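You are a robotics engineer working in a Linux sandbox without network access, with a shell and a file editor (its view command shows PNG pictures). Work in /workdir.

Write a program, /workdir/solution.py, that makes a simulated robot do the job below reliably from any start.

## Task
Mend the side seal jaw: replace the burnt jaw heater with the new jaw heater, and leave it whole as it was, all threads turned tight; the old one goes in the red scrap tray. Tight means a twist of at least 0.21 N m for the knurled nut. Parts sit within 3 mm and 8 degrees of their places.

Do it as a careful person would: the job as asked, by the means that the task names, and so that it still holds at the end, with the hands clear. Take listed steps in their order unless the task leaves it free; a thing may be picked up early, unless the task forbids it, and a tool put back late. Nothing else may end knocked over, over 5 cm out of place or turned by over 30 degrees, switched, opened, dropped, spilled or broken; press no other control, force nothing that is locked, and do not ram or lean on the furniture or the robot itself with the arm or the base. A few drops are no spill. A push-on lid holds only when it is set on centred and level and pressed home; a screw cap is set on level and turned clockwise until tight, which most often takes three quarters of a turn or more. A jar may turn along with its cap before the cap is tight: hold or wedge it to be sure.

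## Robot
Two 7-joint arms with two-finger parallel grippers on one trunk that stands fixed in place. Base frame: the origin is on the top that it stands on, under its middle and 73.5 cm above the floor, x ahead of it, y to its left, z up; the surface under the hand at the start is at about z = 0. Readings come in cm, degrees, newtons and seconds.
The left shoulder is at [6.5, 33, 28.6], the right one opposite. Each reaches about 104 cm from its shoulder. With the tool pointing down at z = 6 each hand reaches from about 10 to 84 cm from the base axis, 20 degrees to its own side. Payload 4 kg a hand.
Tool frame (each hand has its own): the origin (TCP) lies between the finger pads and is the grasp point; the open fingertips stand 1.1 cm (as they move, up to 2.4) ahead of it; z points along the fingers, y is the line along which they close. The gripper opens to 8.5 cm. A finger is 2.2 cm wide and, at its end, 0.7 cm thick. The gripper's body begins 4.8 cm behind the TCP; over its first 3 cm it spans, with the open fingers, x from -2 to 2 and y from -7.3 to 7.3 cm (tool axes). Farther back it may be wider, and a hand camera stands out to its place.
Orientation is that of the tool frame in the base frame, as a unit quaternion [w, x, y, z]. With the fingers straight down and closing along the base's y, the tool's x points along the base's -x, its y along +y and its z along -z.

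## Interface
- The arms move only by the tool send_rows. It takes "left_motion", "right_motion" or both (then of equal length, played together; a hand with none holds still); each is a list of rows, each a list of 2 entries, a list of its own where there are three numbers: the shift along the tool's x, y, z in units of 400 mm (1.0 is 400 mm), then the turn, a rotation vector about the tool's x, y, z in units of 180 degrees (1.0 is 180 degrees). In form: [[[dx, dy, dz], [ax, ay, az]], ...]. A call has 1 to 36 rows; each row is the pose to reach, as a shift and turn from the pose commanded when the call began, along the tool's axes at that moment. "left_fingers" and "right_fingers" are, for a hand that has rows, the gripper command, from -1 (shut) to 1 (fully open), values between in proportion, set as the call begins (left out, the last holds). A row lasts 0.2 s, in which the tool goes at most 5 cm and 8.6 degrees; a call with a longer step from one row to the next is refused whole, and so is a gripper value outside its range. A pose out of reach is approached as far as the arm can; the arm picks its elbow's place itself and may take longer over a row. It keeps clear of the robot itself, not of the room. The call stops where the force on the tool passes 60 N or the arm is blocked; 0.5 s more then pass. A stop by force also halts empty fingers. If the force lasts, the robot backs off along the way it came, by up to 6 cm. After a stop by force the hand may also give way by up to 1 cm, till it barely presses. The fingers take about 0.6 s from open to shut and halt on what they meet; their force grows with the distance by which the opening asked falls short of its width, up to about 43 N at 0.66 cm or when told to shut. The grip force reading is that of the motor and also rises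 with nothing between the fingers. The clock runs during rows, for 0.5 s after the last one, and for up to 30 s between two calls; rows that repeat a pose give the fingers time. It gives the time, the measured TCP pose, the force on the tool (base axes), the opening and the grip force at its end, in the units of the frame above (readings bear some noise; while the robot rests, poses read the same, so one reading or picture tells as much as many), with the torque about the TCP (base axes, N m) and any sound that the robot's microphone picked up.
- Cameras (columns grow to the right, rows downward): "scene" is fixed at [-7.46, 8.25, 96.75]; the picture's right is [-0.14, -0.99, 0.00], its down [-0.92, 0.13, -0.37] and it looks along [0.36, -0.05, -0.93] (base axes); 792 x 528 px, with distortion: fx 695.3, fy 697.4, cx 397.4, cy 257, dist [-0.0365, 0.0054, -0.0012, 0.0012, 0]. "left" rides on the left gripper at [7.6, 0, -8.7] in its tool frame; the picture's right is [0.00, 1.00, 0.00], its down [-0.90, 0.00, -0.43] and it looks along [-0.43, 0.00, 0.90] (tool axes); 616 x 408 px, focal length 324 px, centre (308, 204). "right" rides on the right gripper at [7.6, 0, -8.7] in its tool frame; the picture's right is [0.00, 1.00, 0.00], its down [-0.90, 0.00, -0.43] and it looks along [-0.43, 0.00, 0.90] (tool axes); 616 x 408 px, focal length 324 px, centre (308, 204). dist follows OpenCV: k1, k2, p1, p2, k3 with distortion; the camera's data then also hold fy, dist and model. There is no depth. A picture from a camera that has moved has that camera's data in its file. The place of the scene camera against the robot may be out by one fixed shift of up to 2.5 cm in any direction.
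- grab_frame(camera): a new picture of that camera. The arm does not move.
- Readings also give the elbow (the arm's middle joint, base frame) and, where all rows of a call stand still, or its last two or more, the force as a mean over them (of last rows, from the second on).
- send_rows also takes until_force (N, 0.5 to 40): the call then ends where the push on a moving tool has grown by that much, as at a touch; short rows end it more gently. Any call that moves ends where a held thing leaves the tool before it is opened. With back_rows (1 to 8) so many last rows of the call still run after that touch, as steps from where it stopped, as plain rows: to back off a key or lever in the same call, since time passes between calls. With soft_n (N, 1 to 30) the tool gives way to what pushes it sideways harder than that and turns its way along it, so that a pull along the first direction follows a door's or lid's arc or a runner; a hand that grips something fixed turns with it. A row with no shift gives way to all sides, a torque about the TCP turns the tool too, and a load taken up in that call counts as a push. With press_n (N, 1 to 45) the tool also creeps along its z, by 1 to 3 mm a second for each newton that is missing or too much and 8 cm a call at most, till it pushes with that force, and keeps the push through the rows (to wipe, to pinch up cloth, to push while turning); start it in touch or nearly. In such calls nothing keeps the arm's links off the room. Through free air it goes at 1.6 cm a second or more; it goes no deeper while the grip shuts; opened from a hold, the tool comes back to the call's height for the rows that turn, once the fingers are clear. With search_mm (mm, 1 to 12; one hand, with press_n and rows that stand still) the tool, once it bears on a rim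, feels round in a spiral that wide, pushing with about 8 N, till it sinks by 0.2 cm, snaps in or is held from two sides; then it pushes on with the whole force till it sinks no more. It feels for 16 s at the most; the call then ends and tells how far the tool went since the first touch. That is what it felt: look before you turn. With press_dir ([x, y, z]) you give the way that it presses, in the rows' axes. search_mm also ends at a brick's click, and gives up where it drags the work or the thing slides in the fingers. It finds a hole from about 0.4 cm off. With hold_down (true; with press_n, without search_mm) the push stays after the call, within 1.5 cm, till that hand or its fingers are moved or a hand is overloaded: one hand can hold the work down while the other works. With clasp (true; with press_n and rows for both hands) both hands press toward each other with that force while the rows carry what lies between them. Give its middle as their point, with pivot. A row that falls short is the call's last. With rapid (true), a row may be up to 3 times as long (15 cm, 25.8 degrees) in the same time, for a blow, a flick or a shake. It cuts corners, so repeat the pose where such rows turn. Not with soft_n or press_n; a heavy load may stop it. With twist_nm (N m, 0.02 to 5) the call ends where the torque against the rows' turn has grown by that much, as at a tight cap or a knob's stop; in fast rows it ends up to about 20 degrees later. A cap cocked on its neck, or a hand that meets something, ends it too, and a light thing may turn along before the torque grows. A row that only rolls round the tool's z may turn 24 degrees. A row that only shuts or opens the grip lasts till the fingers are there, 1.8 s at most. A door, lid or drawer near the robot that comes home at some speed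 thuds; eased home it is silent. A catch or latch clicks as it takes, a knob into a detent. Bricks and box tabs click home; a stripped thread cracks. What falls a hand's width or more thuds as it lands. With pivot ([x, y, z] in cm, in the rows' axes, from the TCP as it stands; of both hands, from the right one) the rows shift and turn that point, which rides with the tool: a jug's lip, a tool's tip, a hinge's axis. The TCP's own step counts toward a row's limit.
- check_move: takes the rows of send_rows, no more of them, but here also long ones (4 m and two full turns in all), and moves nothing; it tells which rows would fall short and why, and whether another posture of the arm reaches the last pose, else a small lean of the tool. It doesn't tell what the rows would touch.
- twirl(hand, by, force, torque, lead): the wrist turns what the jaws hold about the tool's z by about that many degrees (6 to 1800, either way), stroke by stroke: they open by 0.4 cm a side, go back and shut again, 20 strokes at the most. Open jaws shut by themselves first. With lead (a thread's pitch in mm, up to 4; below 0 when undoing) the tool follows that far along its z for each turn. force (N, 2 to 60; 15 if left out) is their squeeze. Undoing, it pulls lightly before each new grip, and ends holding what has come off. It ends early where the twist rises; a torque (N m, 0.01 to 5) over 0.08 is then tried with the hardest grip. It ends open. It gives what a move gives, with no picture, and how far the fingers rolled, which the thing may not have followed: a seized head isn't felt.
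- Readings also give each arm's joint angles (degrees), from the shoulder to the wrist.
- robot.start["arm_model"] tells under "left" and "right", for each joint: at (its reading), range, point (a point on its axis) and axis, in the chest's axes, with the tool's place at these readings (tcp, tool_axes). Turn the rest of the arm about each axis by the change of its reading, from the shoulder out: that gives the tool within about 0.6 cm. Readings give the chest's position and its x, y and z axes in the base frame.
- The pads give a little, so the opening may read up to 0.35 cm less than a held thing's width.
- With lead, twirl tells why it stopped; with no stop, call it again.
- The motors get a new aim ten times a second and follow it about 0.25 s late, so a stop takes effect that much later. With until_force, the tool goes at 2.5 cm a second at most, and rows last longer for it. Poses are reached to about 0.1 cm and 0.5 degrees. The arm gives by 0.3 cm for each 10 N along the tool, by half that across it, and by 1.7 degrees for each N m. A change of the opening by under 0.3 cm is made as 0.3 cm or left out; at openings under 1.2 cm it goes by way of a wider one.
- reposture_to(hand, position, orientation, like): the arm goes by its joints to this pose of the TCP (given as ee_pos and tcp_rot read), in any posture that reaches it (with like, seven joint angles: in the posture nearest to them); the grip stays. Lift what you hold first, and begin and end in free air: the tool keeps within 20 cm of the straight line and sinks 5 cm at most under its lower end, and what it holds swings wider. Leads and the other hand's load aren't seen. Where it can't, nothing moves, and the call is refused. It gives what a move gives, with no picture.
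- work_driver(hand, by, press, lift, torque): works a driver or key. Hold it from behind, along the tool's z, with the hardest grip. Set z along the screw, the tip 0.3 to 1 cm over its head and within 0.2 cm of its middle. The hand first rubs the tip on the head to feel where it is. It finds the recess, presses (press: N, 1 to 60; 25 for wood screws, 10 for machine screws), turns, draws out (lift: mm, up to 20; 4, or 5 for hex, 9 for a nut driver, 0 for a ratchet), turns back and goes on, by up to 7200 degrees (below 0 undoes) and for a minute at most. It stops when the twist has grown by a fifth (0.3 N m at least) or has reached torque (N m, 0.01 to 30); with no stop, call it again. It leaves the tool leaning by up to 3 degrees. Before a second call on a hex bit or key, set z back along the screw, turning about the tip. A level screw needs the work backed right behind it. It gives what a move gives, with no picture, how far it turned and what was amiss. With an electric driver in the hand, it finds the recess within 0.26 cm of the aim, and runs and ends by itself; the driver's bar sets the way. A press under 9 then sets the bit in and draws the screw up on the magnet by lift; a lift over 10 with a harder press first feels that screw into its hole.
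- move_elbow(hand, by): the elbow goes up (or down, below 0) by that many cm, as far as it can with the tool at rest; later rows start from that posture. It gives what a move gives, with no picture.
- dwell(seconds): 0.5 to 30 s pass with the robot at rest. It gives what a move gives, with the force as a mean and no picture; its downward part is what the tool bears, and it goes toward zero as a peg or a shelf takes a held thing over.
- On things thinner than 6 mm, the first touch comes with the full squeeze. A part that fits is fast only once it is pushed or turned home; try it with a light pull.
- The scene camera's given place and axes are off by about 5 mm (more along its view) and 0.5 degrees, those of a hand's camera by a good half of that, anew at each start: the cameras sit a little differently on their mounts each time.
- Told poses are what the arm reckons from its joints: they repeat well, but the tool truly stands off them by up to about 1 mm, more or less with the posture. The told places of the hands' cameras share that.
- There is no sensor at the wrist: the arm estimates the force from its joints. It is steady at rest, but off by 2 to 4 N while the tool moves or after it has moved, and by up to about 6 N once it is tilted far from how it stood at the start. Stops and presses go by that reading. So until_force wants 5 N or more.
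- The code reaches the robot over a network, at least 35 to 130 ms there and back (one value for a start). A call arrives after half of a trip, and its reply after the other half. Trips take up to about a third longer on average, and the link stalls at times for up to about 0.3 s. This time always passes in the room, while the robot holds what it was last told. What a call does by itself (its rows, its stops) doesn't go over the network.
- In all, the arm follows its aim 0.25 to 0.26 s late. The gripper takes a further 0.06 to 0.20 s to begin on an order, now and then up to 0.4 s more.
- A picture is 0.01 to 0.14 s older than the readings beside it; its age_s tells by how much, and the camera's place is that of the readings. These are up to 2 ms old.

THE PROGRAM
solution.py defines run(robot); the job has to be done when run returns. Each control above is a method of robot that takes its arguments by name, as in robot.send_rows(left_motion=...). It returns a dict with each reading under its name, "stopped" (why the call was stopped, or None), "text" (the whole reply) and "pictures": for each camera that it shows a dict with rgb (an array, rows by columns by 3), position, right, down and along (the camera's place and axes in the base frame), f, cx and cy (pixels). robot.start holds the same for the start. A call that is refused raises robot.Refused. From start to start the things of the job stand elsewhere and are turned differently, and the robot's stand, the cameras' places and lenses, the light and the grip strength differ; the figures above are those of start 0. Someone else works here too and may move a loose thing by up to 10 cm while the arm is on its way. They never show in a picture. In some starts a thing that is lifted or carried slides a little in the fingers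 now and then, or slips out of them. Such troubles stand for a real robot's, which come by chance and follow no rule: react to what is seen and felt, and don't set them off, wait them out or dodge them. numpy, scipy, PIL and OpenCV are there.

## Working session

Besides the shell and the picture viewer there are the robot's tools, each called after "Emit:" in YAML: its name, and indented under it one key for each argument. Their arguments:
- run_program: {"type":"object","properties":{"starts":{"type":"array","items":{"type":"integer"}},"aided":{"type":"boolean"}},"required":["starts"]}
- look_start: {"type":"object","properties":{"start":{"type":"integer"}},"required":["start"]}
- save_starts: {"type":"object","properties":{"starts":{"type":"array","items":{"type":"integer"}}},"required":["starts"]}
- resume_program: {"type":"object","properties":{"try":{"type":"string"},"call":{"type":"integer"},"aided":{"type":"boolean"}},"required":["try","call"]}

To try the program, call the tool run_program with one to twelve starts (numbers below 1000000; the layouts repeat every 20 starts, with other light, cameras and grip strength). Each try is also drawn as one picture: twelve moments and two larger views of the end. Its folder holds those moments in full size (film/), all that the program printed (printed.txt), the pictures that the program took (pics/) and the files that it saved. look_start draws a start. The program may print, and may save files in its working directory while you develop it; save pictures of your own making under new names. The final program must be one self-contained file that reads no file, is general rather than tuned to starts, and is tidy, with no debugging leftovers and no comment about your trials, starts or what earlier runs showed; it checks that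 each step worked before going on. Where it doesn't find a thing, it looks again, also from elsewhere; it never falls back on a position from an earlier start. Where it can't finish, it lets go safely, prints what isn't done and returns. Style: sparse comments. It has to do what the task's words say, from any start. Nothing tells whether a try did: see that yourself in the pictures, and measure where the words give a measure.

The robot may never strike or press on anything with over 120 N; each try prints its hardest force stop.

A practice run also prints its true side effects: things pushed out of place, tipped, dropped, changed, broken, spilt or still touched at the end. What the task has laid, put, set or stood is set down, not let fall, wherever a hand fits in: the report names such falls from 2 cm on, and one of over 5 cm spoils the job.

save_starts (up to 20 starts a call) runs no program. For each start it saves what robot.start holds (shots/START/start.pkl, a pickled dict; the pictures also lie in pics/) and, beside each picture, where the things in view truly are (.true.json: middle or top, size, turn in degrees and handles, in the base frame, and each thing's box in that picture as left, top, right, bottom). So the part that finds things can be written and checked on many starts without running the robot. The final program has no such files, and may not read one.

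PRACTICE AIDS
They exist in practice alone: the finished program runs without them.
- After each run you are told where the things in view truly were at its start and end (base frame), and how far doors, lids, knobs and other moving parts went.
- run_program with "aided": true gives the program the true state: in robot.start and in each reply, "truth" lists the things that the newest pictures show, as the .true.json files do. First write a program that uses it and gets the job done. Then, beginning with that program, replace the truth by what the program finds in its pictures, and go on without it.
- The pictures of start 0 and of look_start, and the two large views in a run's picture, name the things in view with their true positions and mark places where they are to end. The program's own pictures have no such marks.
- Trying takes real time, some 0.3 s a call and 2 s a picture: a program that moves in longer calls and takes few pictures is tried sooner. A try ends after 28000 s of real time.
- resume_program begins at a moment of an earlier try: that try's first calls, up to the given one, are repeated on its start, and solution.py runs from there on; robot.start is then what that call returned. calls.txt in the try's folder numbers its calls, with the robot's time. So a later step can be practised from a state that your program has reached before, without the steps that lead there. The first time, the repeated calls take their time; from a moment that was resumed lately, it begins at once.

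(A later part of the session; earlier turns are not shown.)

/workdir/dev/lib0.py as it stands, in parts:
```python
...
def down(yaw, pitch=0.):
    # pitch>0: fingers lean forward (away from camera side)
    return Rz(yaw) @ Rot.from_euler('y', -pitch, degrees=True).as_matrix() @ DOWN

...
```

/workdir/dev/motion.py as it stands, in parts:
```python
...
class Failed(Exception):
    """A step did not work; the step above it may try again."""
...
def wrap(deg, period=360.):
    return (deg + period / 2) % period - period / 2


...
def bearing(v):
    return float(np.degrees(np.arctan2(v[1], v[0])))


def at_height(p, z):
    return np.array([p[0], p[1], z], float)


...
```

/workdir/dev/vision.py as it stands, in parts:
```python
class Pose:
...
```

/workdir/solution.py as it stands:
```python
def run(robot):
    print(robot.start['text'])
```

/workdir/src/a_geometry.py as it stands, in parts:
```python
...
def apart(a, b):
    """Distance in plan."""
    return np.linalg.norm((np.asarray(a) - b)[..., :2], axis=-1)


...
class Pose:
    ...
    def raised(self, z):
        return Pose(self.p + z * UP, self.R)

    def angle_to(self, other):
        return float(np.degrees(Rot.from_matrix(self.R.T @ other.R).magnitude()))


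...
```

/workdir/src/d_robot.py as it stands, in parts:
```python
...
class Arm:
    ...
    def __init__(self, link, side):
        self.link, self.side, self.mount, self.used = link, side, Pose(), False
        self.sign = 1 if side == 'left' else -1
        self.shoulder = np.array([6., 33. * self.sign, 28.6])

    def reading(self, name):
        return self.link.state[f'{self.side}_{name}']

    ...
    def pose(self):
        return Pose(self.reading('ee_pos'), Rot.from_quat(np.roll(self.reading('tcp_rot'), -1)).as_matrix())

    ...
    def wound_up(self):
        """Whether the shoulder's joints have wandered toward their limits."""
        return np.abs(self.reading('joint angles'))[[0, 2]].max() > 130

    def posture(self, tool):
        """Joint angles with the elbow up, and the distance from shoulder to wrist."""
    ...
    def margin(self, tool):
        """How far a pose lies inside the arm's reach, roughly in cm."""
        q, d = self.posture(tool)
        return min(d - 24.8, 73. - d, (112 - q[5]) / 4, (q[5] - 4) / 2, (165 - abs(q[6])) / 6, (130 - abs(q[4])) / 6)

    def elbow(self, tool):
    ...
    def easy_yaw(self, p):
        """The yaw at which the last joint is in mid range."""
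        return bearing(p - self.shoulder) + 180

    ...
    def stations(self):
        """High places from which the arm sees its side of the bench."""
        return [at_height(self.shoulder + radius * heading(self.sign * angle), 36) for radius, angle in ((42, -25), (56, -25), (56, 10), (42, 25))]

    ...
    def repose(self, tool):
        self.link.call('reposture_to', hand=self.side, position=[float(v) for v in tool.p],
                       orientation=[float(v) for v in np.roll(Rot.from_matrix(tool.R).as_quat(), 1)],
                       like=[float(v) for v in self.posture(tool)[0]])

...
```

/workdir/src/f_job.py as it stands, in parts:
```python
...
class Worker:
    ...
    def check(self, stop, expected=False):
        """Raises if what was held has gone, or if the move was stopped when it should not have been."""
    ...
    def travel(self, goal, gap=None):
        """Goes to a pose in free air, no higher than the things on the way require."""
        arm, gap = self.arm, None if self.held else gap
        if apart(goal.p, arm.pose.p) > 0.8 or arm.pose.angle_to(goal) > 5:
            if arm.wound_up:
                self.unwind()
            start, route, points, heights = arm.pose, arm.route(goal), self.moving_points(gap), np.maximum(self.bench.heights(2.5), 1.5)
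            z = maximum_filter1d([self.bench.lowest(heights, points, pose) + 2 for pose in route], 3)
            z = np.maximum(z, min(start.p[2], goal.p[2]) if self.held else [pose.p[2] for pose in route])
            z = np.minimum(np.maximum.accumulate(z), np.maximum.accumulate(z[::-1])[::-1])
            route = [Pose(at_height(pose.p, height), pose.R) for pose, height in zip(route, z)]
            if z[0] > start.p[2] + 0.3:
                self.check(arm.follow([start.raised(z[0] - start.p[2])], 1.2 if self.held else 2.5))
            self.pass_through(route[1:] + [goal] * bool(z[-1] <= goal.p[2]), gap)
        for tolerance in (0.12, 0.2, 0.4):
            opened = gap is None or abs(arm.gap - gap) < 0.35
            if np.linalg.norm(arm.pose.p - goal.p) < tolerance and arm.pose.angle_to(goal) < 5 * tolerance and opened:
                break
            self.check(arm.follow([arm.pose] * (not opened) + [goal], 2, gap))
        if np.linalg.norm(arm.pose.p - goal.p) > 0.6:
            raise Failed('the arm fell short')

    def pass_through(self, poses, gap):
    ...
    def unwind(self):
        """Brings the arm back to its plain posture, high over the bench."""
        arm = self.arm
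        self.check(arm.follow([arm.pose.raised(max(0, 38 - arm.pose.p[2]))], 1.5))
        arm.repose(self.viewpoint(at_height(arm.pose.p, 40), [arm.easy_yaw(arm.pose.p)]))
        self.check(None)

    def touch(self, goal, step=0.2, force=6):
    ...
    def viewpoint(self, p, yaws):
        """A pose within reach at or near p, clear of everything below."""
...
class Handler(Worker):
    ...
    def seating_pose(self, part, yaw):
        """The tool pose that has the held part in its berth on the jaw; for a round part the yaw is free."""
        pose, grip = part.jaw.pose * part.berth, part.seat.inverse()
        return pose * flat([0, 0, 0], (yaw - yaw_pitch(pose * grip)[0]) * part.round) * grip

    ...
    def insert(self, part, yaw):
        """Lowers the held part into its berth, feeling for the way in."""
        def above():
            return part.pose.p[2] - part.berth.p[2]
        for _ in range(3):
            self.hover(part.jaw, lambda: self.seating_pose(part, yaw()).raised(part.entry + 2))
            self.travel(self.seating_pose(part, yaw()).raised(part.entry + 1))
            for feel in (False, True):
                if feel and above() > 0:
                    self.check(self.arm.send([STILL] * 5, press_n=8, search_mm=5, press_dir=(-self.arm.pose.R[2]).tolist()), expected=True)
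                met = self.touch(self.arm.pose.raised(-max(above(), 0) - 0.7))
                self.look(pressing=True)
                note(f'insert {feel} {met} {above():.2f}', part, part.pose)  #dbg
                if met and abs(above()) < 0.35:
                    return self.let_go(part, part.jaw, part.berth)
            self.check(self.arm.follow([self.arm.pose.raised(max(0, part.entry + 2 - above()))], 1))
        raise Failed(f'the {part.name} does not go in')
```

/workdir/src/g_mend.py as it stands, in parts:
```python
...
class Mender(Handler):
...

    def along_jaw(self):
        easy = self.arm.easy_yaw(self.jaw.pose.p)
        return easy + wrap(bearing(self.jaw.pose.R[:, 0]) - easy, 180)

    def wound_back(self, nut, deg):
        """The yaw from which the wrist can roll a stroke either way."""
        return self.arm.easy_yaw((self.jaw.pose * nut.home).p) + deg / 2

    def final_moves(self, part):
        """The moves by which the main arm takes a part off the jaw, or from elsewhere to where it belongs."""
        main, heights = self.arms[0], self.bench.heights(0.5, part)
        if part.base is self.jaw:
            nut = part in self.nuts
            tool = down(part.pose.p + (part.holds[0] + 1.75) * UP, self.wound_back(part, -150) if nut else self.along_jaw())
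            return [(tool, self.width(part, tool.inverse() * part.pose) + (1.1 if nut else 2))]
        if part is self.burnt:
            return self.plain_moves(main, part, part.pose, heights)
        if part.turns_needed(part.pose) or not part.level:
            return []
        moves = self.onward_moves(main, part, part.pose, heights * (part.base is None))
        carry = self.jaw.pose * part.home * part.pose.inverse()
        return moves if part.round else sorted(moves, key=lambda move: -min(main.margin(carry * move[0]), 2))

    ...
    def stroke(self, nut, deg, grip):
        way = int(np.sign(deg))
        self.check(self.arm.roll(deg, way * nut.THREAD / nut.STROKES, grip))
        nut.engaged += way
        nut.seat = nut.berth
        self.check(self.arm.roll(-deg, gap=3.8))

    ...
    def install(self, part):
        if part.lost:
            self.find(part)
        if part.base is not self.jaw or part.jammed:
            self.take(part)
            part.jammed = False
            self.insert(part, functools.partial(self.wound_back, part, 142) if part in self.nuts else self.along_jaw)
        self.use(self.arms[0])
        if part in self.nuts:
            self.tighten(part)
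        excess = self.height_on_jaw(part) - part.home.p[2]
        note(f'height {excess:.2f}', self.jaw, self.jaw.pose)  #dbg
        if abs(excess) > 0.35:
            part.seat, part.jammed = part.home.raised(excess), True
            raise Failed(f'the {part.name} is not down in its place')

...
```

Emit:
resume_program:
  try: "022_start204"
  call: 296

```text
start 204: the program ran to its end; ended at 621 s after 0 calls; force stops 0; side effects: jaw nut is still touched; picture: runs/023_start204/film.png
truly, at the start (base frame, cm): side seal jaw middle [33.8, 5.5, 7.2], turned -54.0 degrees; jaw heater middle [41.1, -12.5, 5.0], turned -61.0 degrees; terminal bar middle [33.8, 5.5, 11.8], turned -54.0 degrees; heat guard middle [33.8, 5.5, 11.5], turned -54.0 degrees; knurled nut middle [31.2, 9.2, 13.7], turned -54.0 degrees; knurled nut middle [36.5, 1.8, 13.7], turned -54.0 degrees; heater holder middle [44.3, -18.4, 1.7], turned -61.0 degrees; scrap tray middle [30.5, -27.0, 2.5], turned -90.0 degrees; leaflet middle [65.8, 2.4, 13.3], turned -91.0 degrees
truly, at the end (base frame, cm): side seal jaw middle [33.8, 5.4, 7.2], turned -55.0 degrees; jaw heater middle [32.6, 7.1, 7.2], turned -64.0 degrees; terminal bar middle [33.8, 5.4, 11.8], turned -55.0 degrees; heat guard middle [33.8, 5.4, 11.5], turned -55.0 degrees; knurled nut middle [31.1, 9.2, 13.7], turned -54.0 degrees; knurled nut middle [35.9, 1.9, 16.8], turned 135.0 degrees; burnt jaw heater middle [30.3, -28.7, 1.1], turned -165.0 degrees; red scrap tray top [30.5, -27.0, 0.4], turned -90.0 degrees; heater holder middle [44.3, -18.4, 1.7], turned -61.0 degrees; leaflet middle [65.8, 2.4, 13.3], turned -91.0 degrees; scrap tray middle [30.5, -27.0, 2.5], turned -90.0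 degrees
clock: 621.3
left_ee_pos: [35.93, 1.94, 18.64]
left_tcp_rot: [0.008, 0.988, 0.151, 0.002]
left_ft_force: [-0.8, -2.2, 0.1]
left_wrist_torque: [0.48, -0.28, -0.14]
left_finger_gap: 2.85
left_finger_force: 44.6
left_joint angles: [87.2, 79.3, 120.8, 102.3, 107.9, -116.9, -175.2]
left_elbow: [9.5, -8.29, 35.91]
left hand out of reach, approached as far as the arm can: row 1 (row 1: joint 6, 7 at its end (1 is at the shoulder); short by 0.4 cm and 4.0 degrees)
right_ee_pos: [32.14, -54.85, 35.94]
right_tcp_rot: [-0.002, 0.939, -0.343, 0.0]
right_ft_force: [0.2, 0.6, 0.3]
right_wrist_torque: [-0.01, -0.02, -0.03]
right_finger_gap: 8.52
right_finger_force: 0.1
right_joint angles: [-15.9, 3.6, 26.4, 93.5, -1.8, 83.5, 2.4]
right_elbow: [8.59, -34.4, 70.58]
left joints allow a turn about the tool's z of: [360.0, 0.0]
chest position: [-0.0, 0.0, 28.61]
chest axes: [[1.0, 0.0, 0.0], [0.0, 1.0, 0.0], [0.0, 0.0, 1.0]]
```

Emit:
resume_program:
  try: "022_start207"
  call: 238

```text
start 207: the program ran to its end; ended at 499 s after 0 calls; force stops 0; side effects: jaw nut is still touched; picture: runs/024_start207/film.png
truly, at the start (base frame, cm): side seal jaw middle [22.2, 19.8, 7.2], turned -29.0 degrees; jaw heater middle [39.8, -10.3, 5.0], turned -79.0 degrees; terminal bar middle [22.2, 19.8, 11.8], turned -29.0 degrees; heat guard middle [22.2, 19.8, 11.5], turned -29.0 degrees; knurled nut middle [18.2, 22.0, 13.7], turned -29.0 degrees; knurled nut middle [26.2, 17.6, 13.7], turned -29.0 degrees; red scrap tray top [25.5, -22.0, 0.4], turned -90.0 degrees; leaflet middle [59.2, 5.8, 13.3], turned -89.0 degrees; heater holder middle [41.2, -16.9, 1.7], turned -79.0 degrees; scrap tray middle [25.5, -22.0, 2.5], turned -90.0 degrees
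truly, at the end (base frame, cm): side seal jaw middle [22.2, 19.8, 7.2], turned -29.0 degrees; terminal bar middle [22.2, 19.8, 11.8], turned -29.0 degrees; heat guard middle [22.2, 19.8, 11.6], turned -28.0 degrees; knurled nut middle [18.2, 22.0, 17.3], turned -167.0 degrees; knurled nut middle [34.3, 13.7, 0.8], turned 54.0 degrees; burnt jaw heater middle [25.4, -23.5, 1.1], turned -56.0 degrees; red scrap tray top [25.5, -22.0, 0.4], turned -90.0 degrees; leaflet middle [59.2, 5.8, 13.3], turned -89.0 degrees
clock: 498.7
left_ee_pos: [32.01, 54.77, 35.92]
left_tcp_rot: [0.0, 0.94, 0.34, -0.001]
left_ft_force: [1.5, -0.1, -1.1]
left_wrist_torque: [0.08, 0.28, 0.17]
left_finger_gap: 8.53
left_finger_force: 0.1
left_joint angles: [-15.4, 3.4, 26.7, 93.7, -1.4, 83.4, 2.4]
left_elbow: [8.5, 34.29, 70.6]
right_ee_pos: [18.22, 22.02, 19.72]
right_tcp_rot: [-0.001, 0.27, 0.963, -0.001]
right_ft_force: [0.5, -0.6, 0.8]
right_wrist_torque: [0.02, 0.18, 0.11]
right_finger_gap: 2.73
right_finger_force: 41.2
right_joint angles: [56.6, 46.5, -43.8, 68.7, 31.0, 76.3, 50.5]
right_elbow: [23.17, -8.11, 57.82]
right hand out of reach, approached as far as the arm can: row 1 (row 1: the arm would meet the other arm; short by 0.7 cm and 0.0 degrees)
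right joints allow a turn about the tool's z of: [270.0, -140.0]
chest position: [0.0, -0.01, 28.58]
chest axes: [[1.0, 0.0, 0.0], [0.0, 1.0, 0.0], [0.0, 0.0, 1.0]]
```

View /tmp/m.png

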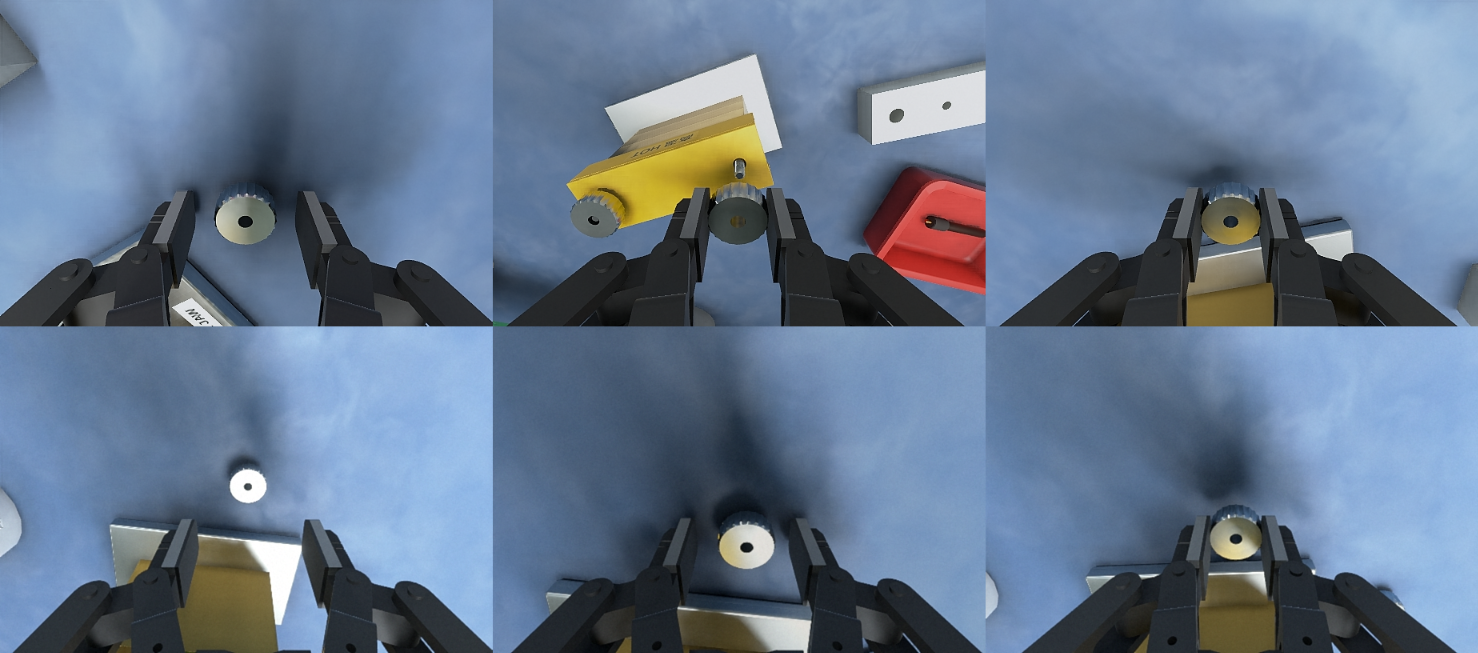

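```bash
cd /workdir && cat > dev/t32.py <<'EOF'
import glob,re,sys,numpy as np
for f in sorted(sum([glob.glob(f'/workdir/runs/{r}_start*/log.txt') for r in sys.argv[1:]],[])):
    R=[]
    for l in open(f):
        m=re.match(r'  (\d+) t[\d.]+ (\w+) (\w) n\d* (\[.*?\]) yp(\[.*?\]).* J(\[.*?\])',l)
        if m: R.append((int(m[1]),m[3],eval(m[4]),eval(m[5]),eval(m[6])))
    if len(R)<100: continue
    J=np.array([r[4] for r in R]); k=np.abs(J[:,2]).argmax(); j=J[:,5].argmin()
    print(f.split('/')[-2], R[-1][1], 'max|q3|',R[k][0],J[k].tolist(),'min q6',R[j][0],J[j].tolist(),R[j][2],'max|q5|',np.abs(J[:,4]).max(),'max|q7|',np.abs(J[:,6]).max())
EOF
python3 dev/t32.py 013 014 015 016 019; cat dev/fake.py
```

```text
014_start0 l max|q3| 1 [86, -20, 60, 102, 17, 88, 152] min q6 281 [14, 32, -1, 134, 1, 13, 30] [34.85, 25.11, 2.59] max|q5| 68 max|q7| 152
014_start1 l max|q3| 4 [-37, 36, -82, 74, 36, 98, 144] min q6 191 [39, 40, -22, 110, -27, 8, 64] [30.49, -16.68, 8.18] max|q5| 51 max|q7| 144
014_start2 l max|q3| 359 [21, 24, 72, 81, -23, 91, -86] min q6 194 [36, 41, -25, 111, -16, 6, 53] [30.56, -16.34, 8.14] max|q5| 62 max|q7| 134
014_start3 l max|q3| 4 [23, 18, 59, 81, -15, 89, -145] min q6 246 [36, 32, 2, 138, -7, 10, 8] [28.94, 16.9, 2.55] max|q5| 25 max|q7| 145
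014_start4 l max|q3| 4 [-40, 23, -83, 87, 23, 90, 138] min q6 315 [35, 32, 6, 138, -16, 11, 16] [30.27, 18.65, 2.59] max|q5| 67 max|q7| 142
014_start5 l max|q3| 415 [108, 32, 82, 116, -36, 64, -28] min q6 200 [45, 39, -12, 111, -58, 12, 92] [30.51, -16.54, 8.21] max|q5| 58 max|q7| 158
015_start10 l max|q3| 171 [25, 37, 95, 81, -37, 100, -72] min q6 67 [31, 13, 24, 133, -10, 35, 112] [32.74, 27.76, 12.66] max|q5| 47 max|q7| 145
015_start11 l max|q3| 246 [87, 8, 51, 96, -6, 79, -92] min q6 120 [60, 31, -6, 123, 8, 27, 41] [21.28, 1.09, 5.58] max|q5| 27 max|q7| 145
015_start12 l max|q3| 80 [64, 11, 44, 138, -14, 34, -82] min q6 76 [29, 10, 4, 137, -1, 33, 101] [27.99, 22.45, 12.79] max|q5| 18 max|q7| 150
015_start13 r max|q3| 173 [19, 23, 68, 81, -22, 90, -88] min q6 244 [45, 39, 20, 94, -16, 50, 14] [47.78, -6.75, 9.38] max|q5| 33 max|q7| 137
015_start15 l max|q3| 183 [57, 45, 71, 108, -47, 64, -55] min q6 155 [52, 12, 18, 132, -6, 36, 107] [27.79, 16.69, 13.49] max|q5| 47 max|q7| 147
015_start16 r max|q3| 13 [52, 42, -38, 72, 26, 74, 52] min q6 220 [52, 36, 6, 98, -5, 45, 4] [37.8, 2.03, 9.39] max|q5| 26 max|q7| 144
015_start17 l max|q3| 1 [-47, 23, -74, 82, 22, 91, 155] min q6 56 [45, 29, 39, 124, -31, 36, -40] [38.84, 23.09, 8.6] max|q5| 32 max|q7| 155
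015_start6 l max|q3| 176 [94, 36, 54, 108, -35, 55, -66] min q6 155 [100, 16, 31, 128, -14, 38, 12] [13.3, 3.51, 13.21] max|q5| 35 max|q7| 143
015_start7 r max|q3| 82 [64, 26, -55, 86, 21, 79, 80] min q6 237 [33, 30, -2, 111, 2, 39, -1] [39.81, -10.27, 9.43] max|q5| 28 max|q7| 140
015_start8 l max|q3| 261 [25, 32, 88, 82, -32, 96, -77] min q6 137 [66, 18, 20, 136, -14, 28, 55] [23.41, 12.12, 9.64] max|q5| 44 max|q7| 162
015_start9 r max|q3| 164 [10, 18, 50, 81, -13, 87, -96] min q6 219 [46, 18, 12, 115, -4, 48, -95] [34.85, -11.29, 16.71] max|q5| 25 max|q7| 146
016_start1 l max|q3| 4 [-37, 36, -82, 74, 36, 98, 144] min q6 125 [31, 31, 2, 136, -4, 13, 120] [30.87, 18.91, 3.11] max|q5| 92 max|q7| 146
016_start2 l max|q3| 54 [73, 6, 62, 133, -7, 45, 11] min q6 157 [39, 40, -23, 111, -25, 7, 61] [30.47, -16.52, 8.14] max|q5| 65 max|q7| 134
016_start3 l max|q3| 470 [169, -61, 98, 99, 62, 79, 49] min q6 114 [32, 34, 18, 130, -30, 20, 54] [36.69, 22.18, 2.55] max|q5| 62 max|q7| 145
016_start4 l max|q3| 4 [-40, 23, -83, 87, 23, 90, 138] min q6 182 [27, 58, -44, 108, -18, -14, 66] [30.53, -24.77, 6.26] max|q5| 62 max|q7| 138
016_start5 l max|q3| 1 [-55, 22, -79, 83, 22, 92, 158] min q6 175 [34, 42, -30, 110, 11, 6, 27] [30.53, -16.66, 8.17] max|q5| 79 max|q7| 158
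016_start6 l max|q3| 340 [80, 15, 124, 108, -12, 81, 36] min q6 155 [35, 31, 11, 139, -32, 11, 46] [30.34, 20.35, 2.64] max|q5| 63 max|q7| 143
016_start7 r max|q3| 190 [-111, 13, -100, 105, 13, 78, 0] min q6 125 [59, 42, -24, 109, 29, 35, 50] [16.64, 8.28, 3.52] max|q5| 54 max|q7| 140
016_start8 l max|q3| 222 [-97, 72, -63, 83, 0, 71, 106] min q6 164 [35, 37, -29, 124, -1, -3, 36] [25.44, -11.53, 8.2] max|q5| 53 max|q7| 163
016_start9 r max|q3| 187 [79, 14, 46, 121, -13, 50, -115] min q6 190 [59, 34, 25, 131, -39, 22, -90] [30.5, -12.43, 2.95] max|q5| 39 max|q7| 146
019_start0 l max|q3| 74 [77, 46, 115, 104, -41, 97, -44] min q6 195 [51, 41, -19, 108, -15, 6, 42] [25.48, -21.49, 8.19] max|q5| 44 max|q7| 152
019_start10 l max|q3| 65 [69, 31, 49, 112, -30, 50, -60] min q6 109 [62, 32, -4, 136, 10, 12, 136] [17.88, 6.62, 2.53] max|q5| 69 max|q7| 145
019_start11 l max|q3| 296 [103, 34, 100, 125, -37, 66, -20] min q6 158 [43, 39, -24, 116, -17, 2, 48] [25.55, -16.65, 8.12] max|q5| 71 max|q7| 145
019_start12 l max|q3| 155 [58, 46, 75, 122, -54, 58, -86] min q6 136 [36, 31, 3, 135, -6, 14, 109] [30.64, 16.47, 3.1] max|q5| 68 max|q7| 150
019_start13 r max|q3| 459 [72, 63, -100, 2, 99, 116, 57] min q6 166 [53, 23, 16, 134, -85, 28, -51] [28.05, 1.34, 11.73] max|q5| 102 max|q7| 137
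019_start14 l max|q3| 106 [174, -47, 124, 138, 75, 39, -34] min q6 228 [55, 31, 0, 141, 1, 8, -54] [20.91, 11.64, 2.55] max|q5| 76 max|q7| 138
019_start15 l max|q3| 403 [-42, 91, -80, 68, 32, 84, 98] min q6 187 [32, 54, -36, 109, 7, -12, 37] [30.46, -24.63, 6.69] max|q5| 62 max|q7| 147
019_start16 r max|q3| 246 [29, 48, -52, 88, 40, 65, 68] min q6 140 [4, 38, -25, 122, 36, 27, 71] [39.65, -19.39, 2.95] max|q5| 47 max|q7| 144
019_start17 l max|q3| 262 [54, 47, 100, 88, -47, 98, -82] min q6 116 [63, 32, 4, 138, 0, 9, 107] [21.34, 9.28, 2.55] max|q5| 98 max|q7| 160
019_start18 l max|q3| 171 [-103, -34, -137, 105, -29, 53, 30] min q6 320 [-13, 32, -2, 136, 4, 12, -4] [34.62, 38.92, 2.6] max|q5| 56 max|q7| 151
019_start3 l max|q3| 4 [23, 18, 59, 81, -15, 89, -145] min q6 145 [-28, 31, 6, 139, -20, 10, -2] [28.99, 47.11, 2.64] max|q5| 62 max|q7| 145
019_start6 l max|q3| 312 [160, 20, 114, 96, -19, 93, 25] min q6 320 [56, 31, 3, 138, -8, 10, -21] [21.75, 10.52, 2.6] max|q5| 95 max|q7| 157
"""Rough stand-in for the robot, for shaking out logic. usage: fake.py layout [seed] [drop=name:nth:rest:dist] ..."""
import sys, os, json, glob, time, runpy
import numpy as np, cv2
S = runpy.run_path('/workdir/solution.py'); G = S['run'].__globals__
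from scipy.spatial.transform import Rotation as Rot
Pose, flat, down, turn, corners, Model, block, rod, UP = (S[k] for k in 'Pose flat down turn corners Model block rod UP'.split())
COL = dict(steel=(150, 158, 158), brown=(120, 62, 45), yellow=(225, 185, 50), white=(235, 235, 230), green=(40, 150, 70), red=(225, 60, 60), dark=(45, 40, 38), hole=(25, 28, 35))
CAM = Pose([7.6, 0, -8.7], np.array([[0, 1, 0], [-0.903, 0, -0.4295], [-0.4295, 0, 0.903]]).T)
TRAY = block(17, 11.5, 0, 0.4, 'red') + [p for k in (1, -1) for p in block(17, 0.4, 0, 4.6, 'red', y=5.55 * k) + block(0.4, 11.5, 0, 4.6, 'red', x=8.3 * k) + block(17, 0.95, 4.6, 5, 'red', y=5.82 * k) + block(0.95, 11.5, 4.6, 5, 'red', x=8.57 * k)]
class Body:
    def __init__(s, name, shape, pose, solid=None):
        s.name, s.shape, s.pose = name, shape, pose; s.model = Model(shape); s.solid = Model([p[:3] + ('steel',) for p in solid]) if solid else s.model; s.thread = 0
def render(bodies, cam, rng):
    v, u = np.mgrid[:408, :616]; rays = np.stack([(u - 307.5) / 324, (v - 203.5) / 324, np.ones_like(u)], -1) @ cam.R.T
    depth = np.where(rays[..., 2] < -1e-3, -cam.p[2] / np.minimum(rays[..., 2], -1e-3), 1e5); hit = cam.p + rays * depth[..., None]
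    img = np.where(((hit[..., 0] > -3) & (np.abs(hit[..., 1] - 10) < 55) & (hit[..., 0] < 85))[..., None], np.array([100., 135, 175]), np.array([50., 140, 90]))
    for shape, pose in bodies:
        eye = pose.inverse().apply(cam.p)
        for prism in shape:
            o, z0, z1, tint = prism; z0, z1 = min(z0, z1), max(z0, z1)
            q = cam.inverse().apply(pose.apply(corners(prism)))
            if q[:, 2].max() < 0.5: continue
            uv = q[:, :2] / np.maximum(q[:, 2:], 0.3) * 324 + [307.5, 203.5]
            a, b = np.clip(uv.min(0) - 1, 0, [616, 408]).astype(int), np.clip(uv.max(0) + 2, 0, [616, 408]).astype(int)
            if (b <= a).any(): continue
            sl = np.s_[a[1]:b[1], a[0]:b[0]]; r = (rays[sl] @ pose.R).astype(np.float32)
            feet = np.c_[o, np.zeros(len(o))]; n = np.cross(np.roll(feet, -1, 0) - feet, UP); n /= np.linalg.norm(n, axis=1)[:, None]
            N = np.vstack([n, UP, -UP]); off = np.r_[(n * feet).sum(1), z1, -z0]
            rate = r @ N.T.astype(np.float32); t = (off - N @ eye).astype(np.float32) / np.where(np.abs(rate) < 1e-9, 1e-9, rate)
            tin = np.where(rate < 0, t, -1e9); k = tin.argmax(-1); tin = tin.max(-1); tout = np.where(rate > 0, t, 1e9).min(-1)
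            m = (tin < tout) & (tin > 0) & (tin < depth[sl]); shade = 0.62 + 0.38 * (N @ pose.R.T @ [0.35, 0.25, 0.9])
            depth[sl][m] = tin[m]; img[sl][m] = shade[k[m]][:, None] * np.array((150, 30, 30) if tint == 'hole' and len(o) == 16 else COL[tint or 'dark'])
    return np.clip(cv2.GaussianBlur(img, (0, 0), 0.6) + rng.normal(0, 2, img.shape), 0, 255).astype(np.uint8)
class Fake:
    class Refused(Exception): pass
    def __init__(s, layout, seed, drops):
        s.rng = np.random.default_rng(seed); s.drops = drops; s.takes = {}; s.armed = None
        T = {t['name']: t for f in sorted(glob.glob(f'/workdir/shots/{layout}/**/*.true.json', recursive=True)) for t in (lambda d: d['things'] if isinstance(d, dict) else d)(json.load(open(f)))}
        at = lambda n: flat([*T[n].get('centre', T[n].get('top'))[:2], 0], T[n]['yaw'])
        s.jaw = Body('side seal jaw', S['JAW'], at('side seal jaw')); s.holder = Body('heater holder', S['HOLDER'], at('heater holder'))
        if np.linalg.norm(s.holder.pose.apply(np.array([-6.75, 0, 0]))[:2] - s.holder.pose.p[:2]) < 0: pass
        s.tray = Body('scrap tray', S['TRAY'], at('red scrap tray'), S['TRAY_WALLS'])
        s.fixed = [s.jaw, s.holder, s.tray, Body('leaflet', block(42, 19, 0, 3, 'white') + block(42, 10, 3, 15, 'white') + block(42, 2, 15, 26.5, 'white'), at('leaflet'))]
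        J = s.jaw.pose; w = s.rng.choice([1, -1]); H = S['heater_shape']
        s.parts = [Body('knurled nut', S['NUT'], J * Pose([x, 0, 13.7])) for x in (4.59, -4.59)] + [Body('heat guard', S['GUARD'], J * Pose([0, 0, 11.5])), Body('terminal bar', S['BAR'], J * Pose([0, 0, 11.8])),
            Body('burnt jaw heater', H('dark', 'dark'), J * Pose([2.1 * w, 0, 7.2])), Body('jaw heater', H('steel', 'white'), J * Pose([-2.1 * w, 0, 7.2])), Body('jaw heater', H('steel', 'white'), s.holder.pose * Pose([-6.75, 0, 5]))]
        for n in s.parts[:2]: n.thread = 2160
        s.tool = dict(left=down([33.3, 31.7, 36.7], 0), right=down([45.9, 1.6, 36.2], 0)); s.gap = dict(left=8.5, right=8.5); s.held = dict(left=None, right=None); s.clock = 0.
        s.mount = {k: Pose().nudged(np.r_[s.rng.normal(0, 0.15, 3), s.rng.normal(0, 0.003, 3)]) for k in s.tool}; s.start = s.reply(); s.n = 0; s.start['pictures'] = dict(left=dict(rgb=np.array([seed])))
    def reply(s, stop=None):
        d = dict(clock=round(s.clock, 1), stopped=stop, text='')
        for k, t in s.tool.items():
            d.update({f'{k}_ee_pos': np.round(t.p, 2).tolist(), f'{k}_tcp_rot': np.roll(Rot.from_matrix(t.R).as_quat(), 1).tolist(), f'{k}_finger_gap': round(s.gap[k], 2), f'{k}_ft_force': [0, 0, 0], f'{k}_joint angles': [0] * 7})
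        return d
    def grab_frame(s, camera):
        cam = s.tool[camera] * CAM; g = s.gap[camera]; tip = S['finger_reach'](g)
        hand = [p for k in (1, -1) for p in block(2.2, 0.7, -6, tip, y=k * (g / 2 + 0.36))]
        rgb = render([(TRAY if b is s.tray else b.shape, b.pose) for b in s.fixed + s.parts] + [(hand, s.tool[camera])], cam * s.mount[camera], s.rng); s.n += 1
        cv2.imwrite(f'{s.n - 1:03d}.png', rgb[..., ::-1])
        truth = [dict(name=b.name, centre=b.pose.p.tolist(), yaw=S['bearing'](b.pose.R[:, 0]), tilt=round(np.degrees(np.arccos(np.clip(b.pose.R[2, 2], -1, 1))))) for b in s.fixed + s.parts]
        return dict(truth=truth, pictures={camera: dict(rgb=rgb, position=cam.p, right=cam.R[:, 0], down=cam.R[:, 1], along=cam.R[:, 2], f=324., cx=308., cy=204.)})
    def reposture_to(s, hand, position, orientation, like):
        s.tool[hand] = Pose(position, Rot.from_quat(np.roll(orientation, -1)).as_matrix()); s.clock += 8; return s.reply()
    def seats(s, b):
        J = s.jaw.pose
        if 'nut' in b.name: return [J * Pose([x, 0, 14.3]) for x in (4.59, -4.59)]
        if 'heater' in b.name: return [J * Pose([x, 0, 7.2]) for x in (2.1, -2.1)] + [s.holder.pose * Pose([-6.75, 0, 5])]
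        return [J * Pose([0, 0, 11.5 if 'guard' in b.name else 11.8])]
    def seat(s, b, pose, tol=0.25):
        return next((k for k in s.seats(b) if S['apart'](k.p, pose.p) < tol and pose.R[2, 2] > 0.99), None)
    def inside(s, pts, but):
        for o in s.fixed + s.parts:
            if o is not but and np.linalg.norm(pts - o.pose.p, axis=1).min() < 30 and o.solid.contains(o.pose.inverse().apply(pts)).any(): return o.name
        return 'table' if pts[:, 2].min() < 0 else None
    def collides(s, k, tool):
        b = s.held[k]; what = s.inside(tool.apply(S['hand_points'](s.gap[k] + 0.3)), b and b[0])
        if what or not b: return what
        pose = tool * b[1]; seat = s.seat(b[0], pose)
        if b[0].thread > 0: return 'thread' if abs(pose.p[2] - b[0].pose.p[2]) > 0.2 else None
        return ('seat' if pose.p[2] < seat.p[2] else None) if seat else s.inside(pose.apply(b[0].model.points), b[0])
    def settle(s, b):
        seat = s.seat(b, b.pose)
        if seat:
            if b.thread <= 0: b.pose = Pose(seat.p, b.pose.R)
            return
        R = b.pose.R; V = np.vstack([R.T, -R.T]); v = max(V, key=lambda v: v[2])
        if 'heater' in b.name and R[2, 2] < 0.995 or 'nut' in b.name and abs(R[2, 2]) < 0.7: A = Rot.align_vectors([R[:, 2] * [1, 1, 0] + [1e-3, 0, 0]], [R[:, 2]])[0]
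        else: A = Rot.align_vectors([UP], [v])[0]
        pose = Pose(b.pose.p, A.as_matrix() @ R); z0 = pose.p[2]; pose = pose.raised(0.001 - pose.apply(b.model.points)[:, 2].min())
        for _ in range(400):
            if not s.inside(pose.apply(b.model.points), b): break
            pose = pose.raised(0.05)
        b.pose = pose; print(f'   [{b.name} falls {z0 - pose.p[2]:.1f} to {np.round(pose.p, 1)} up {np.round(pose.R[:, 2], 1)}]')
    def fingers(s, k, want):
        tool = s.tool[k]
        if s.held[k]:
            if want > s.gap[k] + 0.1: b = s.held[k][0]; s.held[k] = None; s.settle(b); s.gap[k] = want; s.armed = None
            return
        for b in s.parts:
            q = (tool.inverse() * b.pose).apply(b.model.points); q = q[(np.abs(q[:, 0]) < 1.1) & (np.abs(q[:, 2] - 0.5) < 1.85) & (np.abs(q[:, 1]) < s.gap[k] / 2 + 0.1)]
            if len(q) and np.ptp(q[:, 1]) > max(want, 0.5):
                g = tool.inverse() * b.pose; s.held[k] = (b, Pose(g.p - [0, (q[:, 1].max() + q[:, 1].min()) / 2, 0], g.R)); s.gap[k] = np.ptp(q[:, 1]) - 0.05
                if b.thread <= 0 and want == 0:
                    s.takes[b.name] = s.takes.get(b.name, 0) + 1
                    s.armed = next(([d, d[2]] for d in s.drops if d[0] in b.name and (d[0] != 'jaw heater' or b.name == d[0]) and d[1] == s.takes[b.name]), None)
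                return
        s.gap[k] = want
    def spin(s, k, deg):
        b = s.held[k] and s.held[k][0]
        if b and 'nut' in b.name and s.seat(b, b.pose) and b.pose.p[2] < 14.4:
            b.thread = float(np.clip(b.thread + deg, 0, 2160)); b.pose.p[2] = 14.3 - b.thread / 3600; s.held[k] = (b, s.tool[k].inverse() * b.pose)
    def send_rows(s, until_force=None, search_mm=None, press_n=None, press_dir=None, **a):
        k = 'left' if 'left_motion' in a else 'right'; rows = a[k + '_motion']; json.dumps([a, press_dir]); assert 1 <= len(rows) <= 36
        t0 = s.tool[k]; last = Pose(); s.clock += 0.6
        if k + '_fingers' in a: s.fingers(k, (a[k + '_fingers'] + 1) * 4.25)
        if search_mm and s.held[k]:
            seat = s.seat(s.held[k][0], s.held[k][0].pose, 0.5)
            if seat: t0.p[:2] += (seat.p - s.held[k][0].pose.p)[:2]; s.held[k][0].pose = t0 * s.held[k][1]
            return s.reply()
        for shift, tw in rows:
            step = Pose().nudged(np.r_[np.array(shift) * 40, np.array(tw) * np.pi]); d = last.inverse() * step; rv = Rot.from_matrix(d.R).as_rotvec(degrees=True); last = step
            if np.linalg.norm(d.p) > 5.01 or np.linalg.norm(rv) > (24 if np.linalg.norm(rv[:2]) < 0.01 else 8.6): raise s.Refused(f'step too long {d.p} {rv}')
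            n = int(np.linalg.norm(d.p) / (0.05 if until_force else 0.7)) + 1; a0 = s.tool[k]; s.clock += 0.2
            for j in range(1, n + 1):
                tool = a0.nudged(np.r_[d.p, np.radians(rv)] * j / n); what = s.collides(k, tool)
                if what and (until_force or what not in ('seat', 'thread')) and not (s.collides(k, s.tool[k]) and d.p @ a0.R[2] > 0 and what != 'thread'):
                    if not until_force: print('   [HIT', what, np.round(tool.p, 1), ']')
                    return s.reply('the force on the tool changed by as much as was asked' if until_force else 'the force passed 60 N')
                s.tool[k] = tool
                if s.held[k] and s.held[k][0].thread <= 0: s.held[k][0].pose = tool * s.held[k][1]
            s.spin(k, rv[2])
            if s.armed and s.held[k]:
                s.armed[1] -= 1
                if s.armed[1] <= 0:
                    b = s.held[k][0]; d = s.armed[0]; s.held[k] = s.armed = None; s.gap[k] = 0
                    if d[3] != 'here':
                        for _ in range(99):
                            p = b.pose.p + d[4] * S['heading'](s.rng.uniform(0, 360)); pose = Pose([*p[:2], 3], turn('z', s.rng.uniform(0, 360)) @ turn(d[3][0], float(d[3][1:])))
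                            if p[0] > 8 and not s.inside(pose.apply(b.model.points) * [1, 1, 0] + [0, 0, 2], b): break
                        b.pose = pose
                    s.settle(b); return s.reply('the held thing left the tool')
        return s.reply()
    def dwell(s, seconds): return s.reply()
    def twirl(s, hand, by, **a):
        s.fingers(hand, 0.1); s.spin(hand, by); b = s.held[hand]; s.fingers(hand, 3.5); s.clock += 5
        return s.reply('the twist at the wrist rose to the torque asked for' if b and b[0].thread >= 2160 else None)
if __name__ == '__main__':
    layout = int(sys.argv[1]); seed = int(sys.argv[2]) if len(sys.argv) > 2 else 0
    drops = [(n, int(k), int(r), how, float(d)) for n, k, r, how, d in (a.split(':') for a in sys.argv[3:])]
    os.makedirs(f'/tmp/fake{layout}', exist_ok=True); os.chdir(f'/tmp/fake{layout}'); os.system('rm -f *')
    r = Fake(layout, seed, drops); t = time.time(); S['run'](r)
    J = r.jaw.pose.inverse()
    print(f'clock {r.clock:.0f} cpu {time.time() - t:.0f} views {r.n}', [(b.name[:5], np.round((r.tray.pose.inverse() if 'burnt' in b.name else J).apply(b.pose.p), 1).tolist(), float(round(b.pose.R[2, 2], 1)), b.thread) for b in r.parts])
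```

View /workdir/runs/022_start204/film.png

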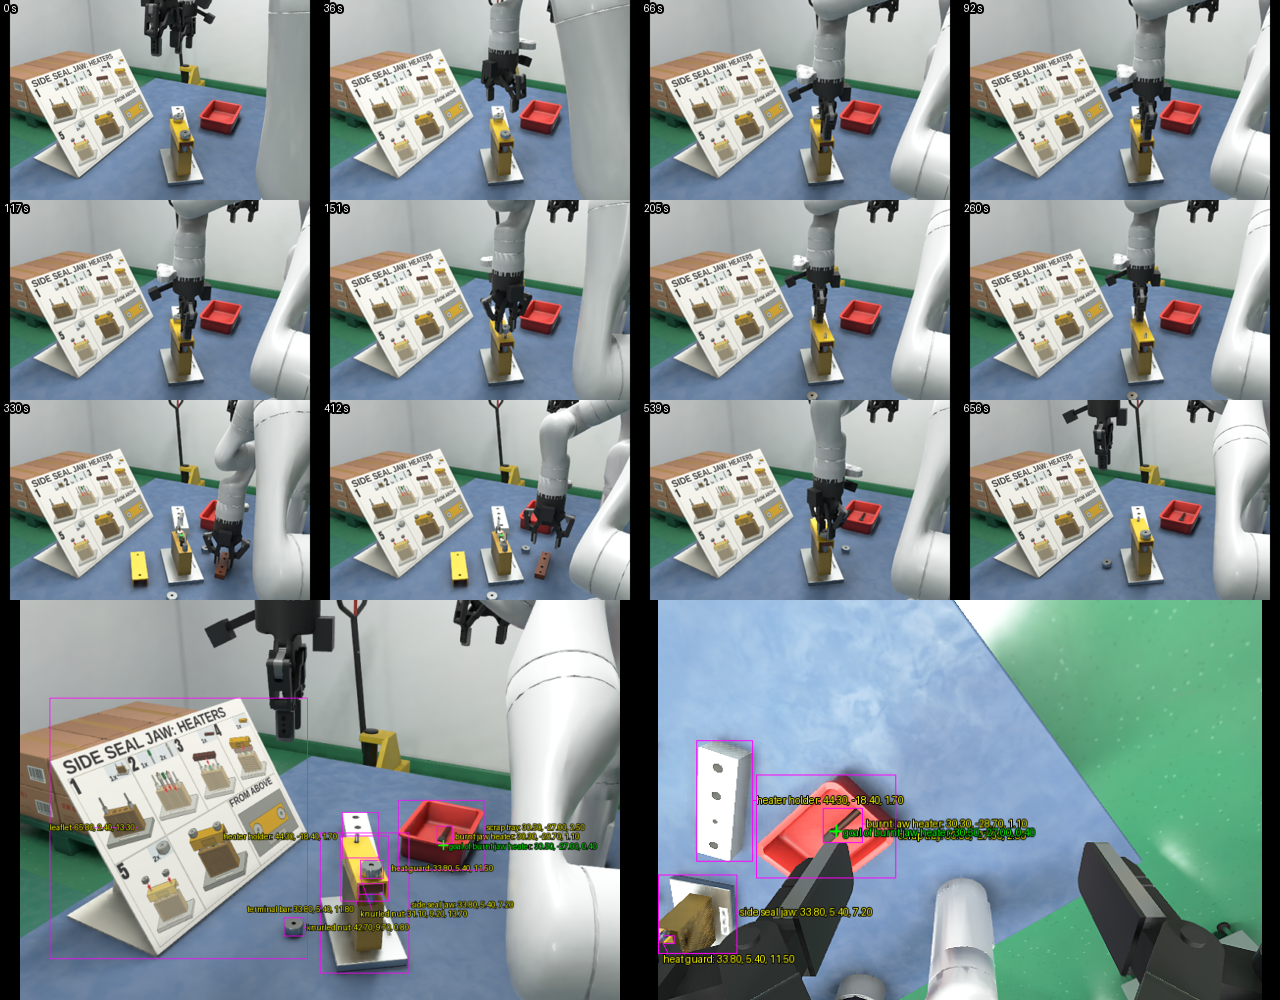

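View /workdir/runs/024_start207/film.png

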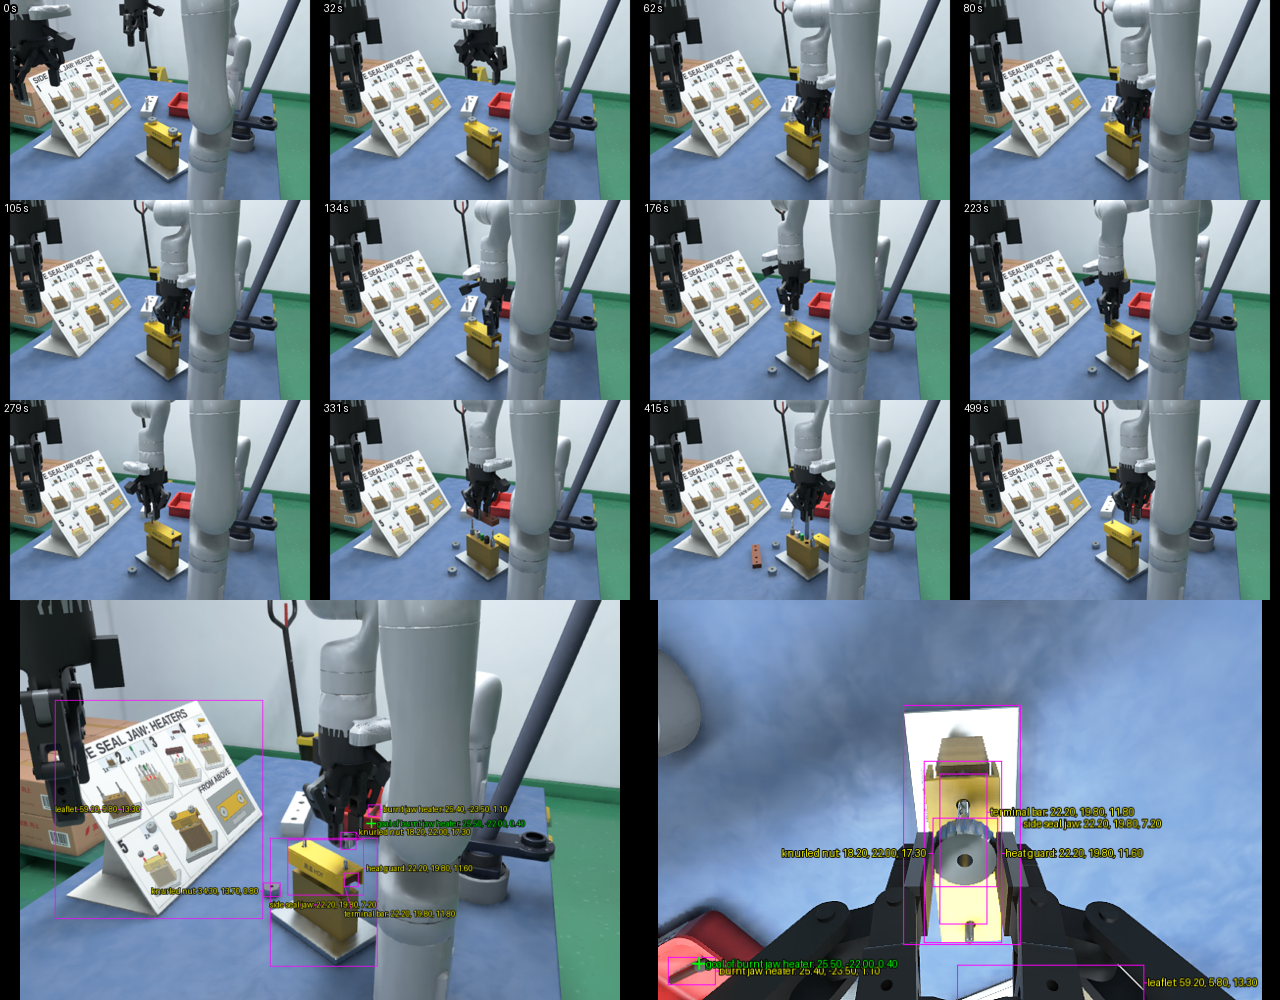

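```bash
cd /workdir && python3 - <<'EOF'
import re
def sub(f,a,b):
    s=open(f).read(); assert s.count(a)==1,(f,a,s.count(a)); open(f,'w').write(s.replace(a,b))
f='src/d_robot.py'
sub(f,"""        self.link, self.side, self.mount, self.used = link, side, Pose(), False
""","""        self.link, self.side, self.mount, self.used, self.missed = link, side, Pose(), False, []
""")
sub(f,'''        """Whether the shoulder's joints have wandered toward their limits."""
        return np.abs(self.reading('joint angles'))[[0, 2]].max() > 130
''','''        """Whether joints have wandered toward their limits, or the wrist has bent over backward."""
        q = np.array(self.reading('joint angles'))
        return np.abs(q[[0, 2, 4]]).max() > 130 or q[5] < -30
''')
sub(f,'''        """How far a pose lies inside the arm's reach, roughly in cm."""
        q, d = self.posture(tool)
        return min(d - 24.8, 73. - d, (112 - q[5]) / 4, (q[5] - 4) / 2, (165 - abs(q[6])) / 6, (130 - abs(q[4])) / 6)
''','''        """How far a pose lies inside the arm's reach, off the other arm and off poses that it has fallen short of, roughly in cm."""
        q, d = self.posture(tool)
        reach = min(d - 24.8, 73. - d, (112 - q[5]) / 4, (q[5] - 4) / 2, (165 - abs(q[6])) / 6, (130 - abs(q[4])) / 6)
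        camera = apart(tool.p + 10.2 * tool.R[:, 0] - 10 * tool.R[:, 2], self.shoulder * [1, -1, 1]) - 8
        return min(reach, camera, *(np.linalg.norm(tool.p - pose.p) / 5 + tool.angle_to(pose) / 10 - 1 for pose in self.missed))
''')
f='src/f_job.py'
sub(f,'''        if np.linalg.norm(arm.pose.p - goal.p) > 0.6:
            raise Failed('the arm fell short')
''','''        if np.linalg.norm(arm.pose.p - goal.p) > 0.6 or arm.pose.angle_to(goal) > 3:
            arm.missed.append(goal)
            self.unwind()
            raise Failed('the arm fell short')
''')
sub(f,'''        arm.repose(self.viewpoint(at_height(arm.pose.p, 40), [arm.easy_yaw(arm.pose.p)]))
        self.check(None)
''','''        for p in [arm.pose.p] + arm.stations():
            with contextlib.suppress(Failed):
                arm.repose(self.viewpoint(at_height(p, 40), [arm.easy_yaw(p)]))
                break
        self.check(None)
''')
f='src/g_mend.py'
sub(f,'''    def along_jaw(self):
        easy = self.arm.easy_yaw(self.jaw.pose.p)
        return easy + wrap(bearing(self.jaw.pose.R[:, 0]) - easy, 180)

    def wound_back(self, nut, deg):
        """The yaw from which the wrist can roll a stroke either way."""
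        return self.arm.easy_yaw((self.jaw.pose * nut.home).p) + deg / 2
''','''    def best_yaw(self, part, swings, rolls=(0,)):
        """Among swings from the easy yaw, the least that leaves room to roll over the part's home."""
        p = (self.jaw.pose * part.home).p + (part.holds[0] + 1.75) * UP
        easy = self.arm.easy_yaw(p)
        return easy + max(swings(easy), key=lambda swing: min(2, *(self.arm.margin(down(p, easy + swing + roll)) for roll in rolls)) - abs(swing) / 200)

    def along_jaw(self, part):
        return self.best_yaw(part, lambda easy: wrap(bearing(self.jaw.pose.R[:, 0]) - easy + np.array([0, 180])))

    def wound_back(self, nut, deg):
        """The yaw from which the wrist can roll a stroke."""
        return self.best_yaw(nut, lambda easy: range(-60, 61, 20), range(-75, 76, 25)) + deg / 2
''')
sub(f,"self.wound_back(part, -150) if nut else self.along_jaw())","self.wound_back(part, -150) if nut else self.along_jaw(part))")
sub(f,"            self.insert(part, functools.partial(self.wound_back, part, 142) if part in self.nuts else self.along_jaw)\n",
      "            self.insert(part, self.wound_back(part, 142) if part in self.nuts else self.along_jaw(part))\n")
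f='src/f_job.py'
sub(f,"lambda: self.seating_pose(part, yaw()).raised(part.entry + 2))","lambda: self.seating_pose(part, yaw).raised(part.entry + 2))")
sub(f,"self.travel(self.seating_pose(part, yaw()).raised(part.entry + 1))","self.travel(self.seating_pose(part, yaw).raised(part.entry + 1))")
EOF
grep -n "along_jaw\|wound_back" src/*.py dev/x_*.py
```

```text
src/g_mend.py:65:    def along_jaw(self, part):
src/g_mend.py:68:    def wound_back(self, nut, deg):
src/g_mend.py:77:            tool = down(part.pose.p + (part.holds[0] + 1.75) * UP, self.wound_back(part, -150) if nut else self.along_jaw(part))
src/g_mend.py:191:            self.insert(part, self.wound_back(part, 142) if part in self.nuts else self.along_jaw(part))
src/g_mend.py:215:            self.approach(nut, down(nut.pose.p + 1.75 * UP, self.wound_back(nut, 142)), 3.8)
```

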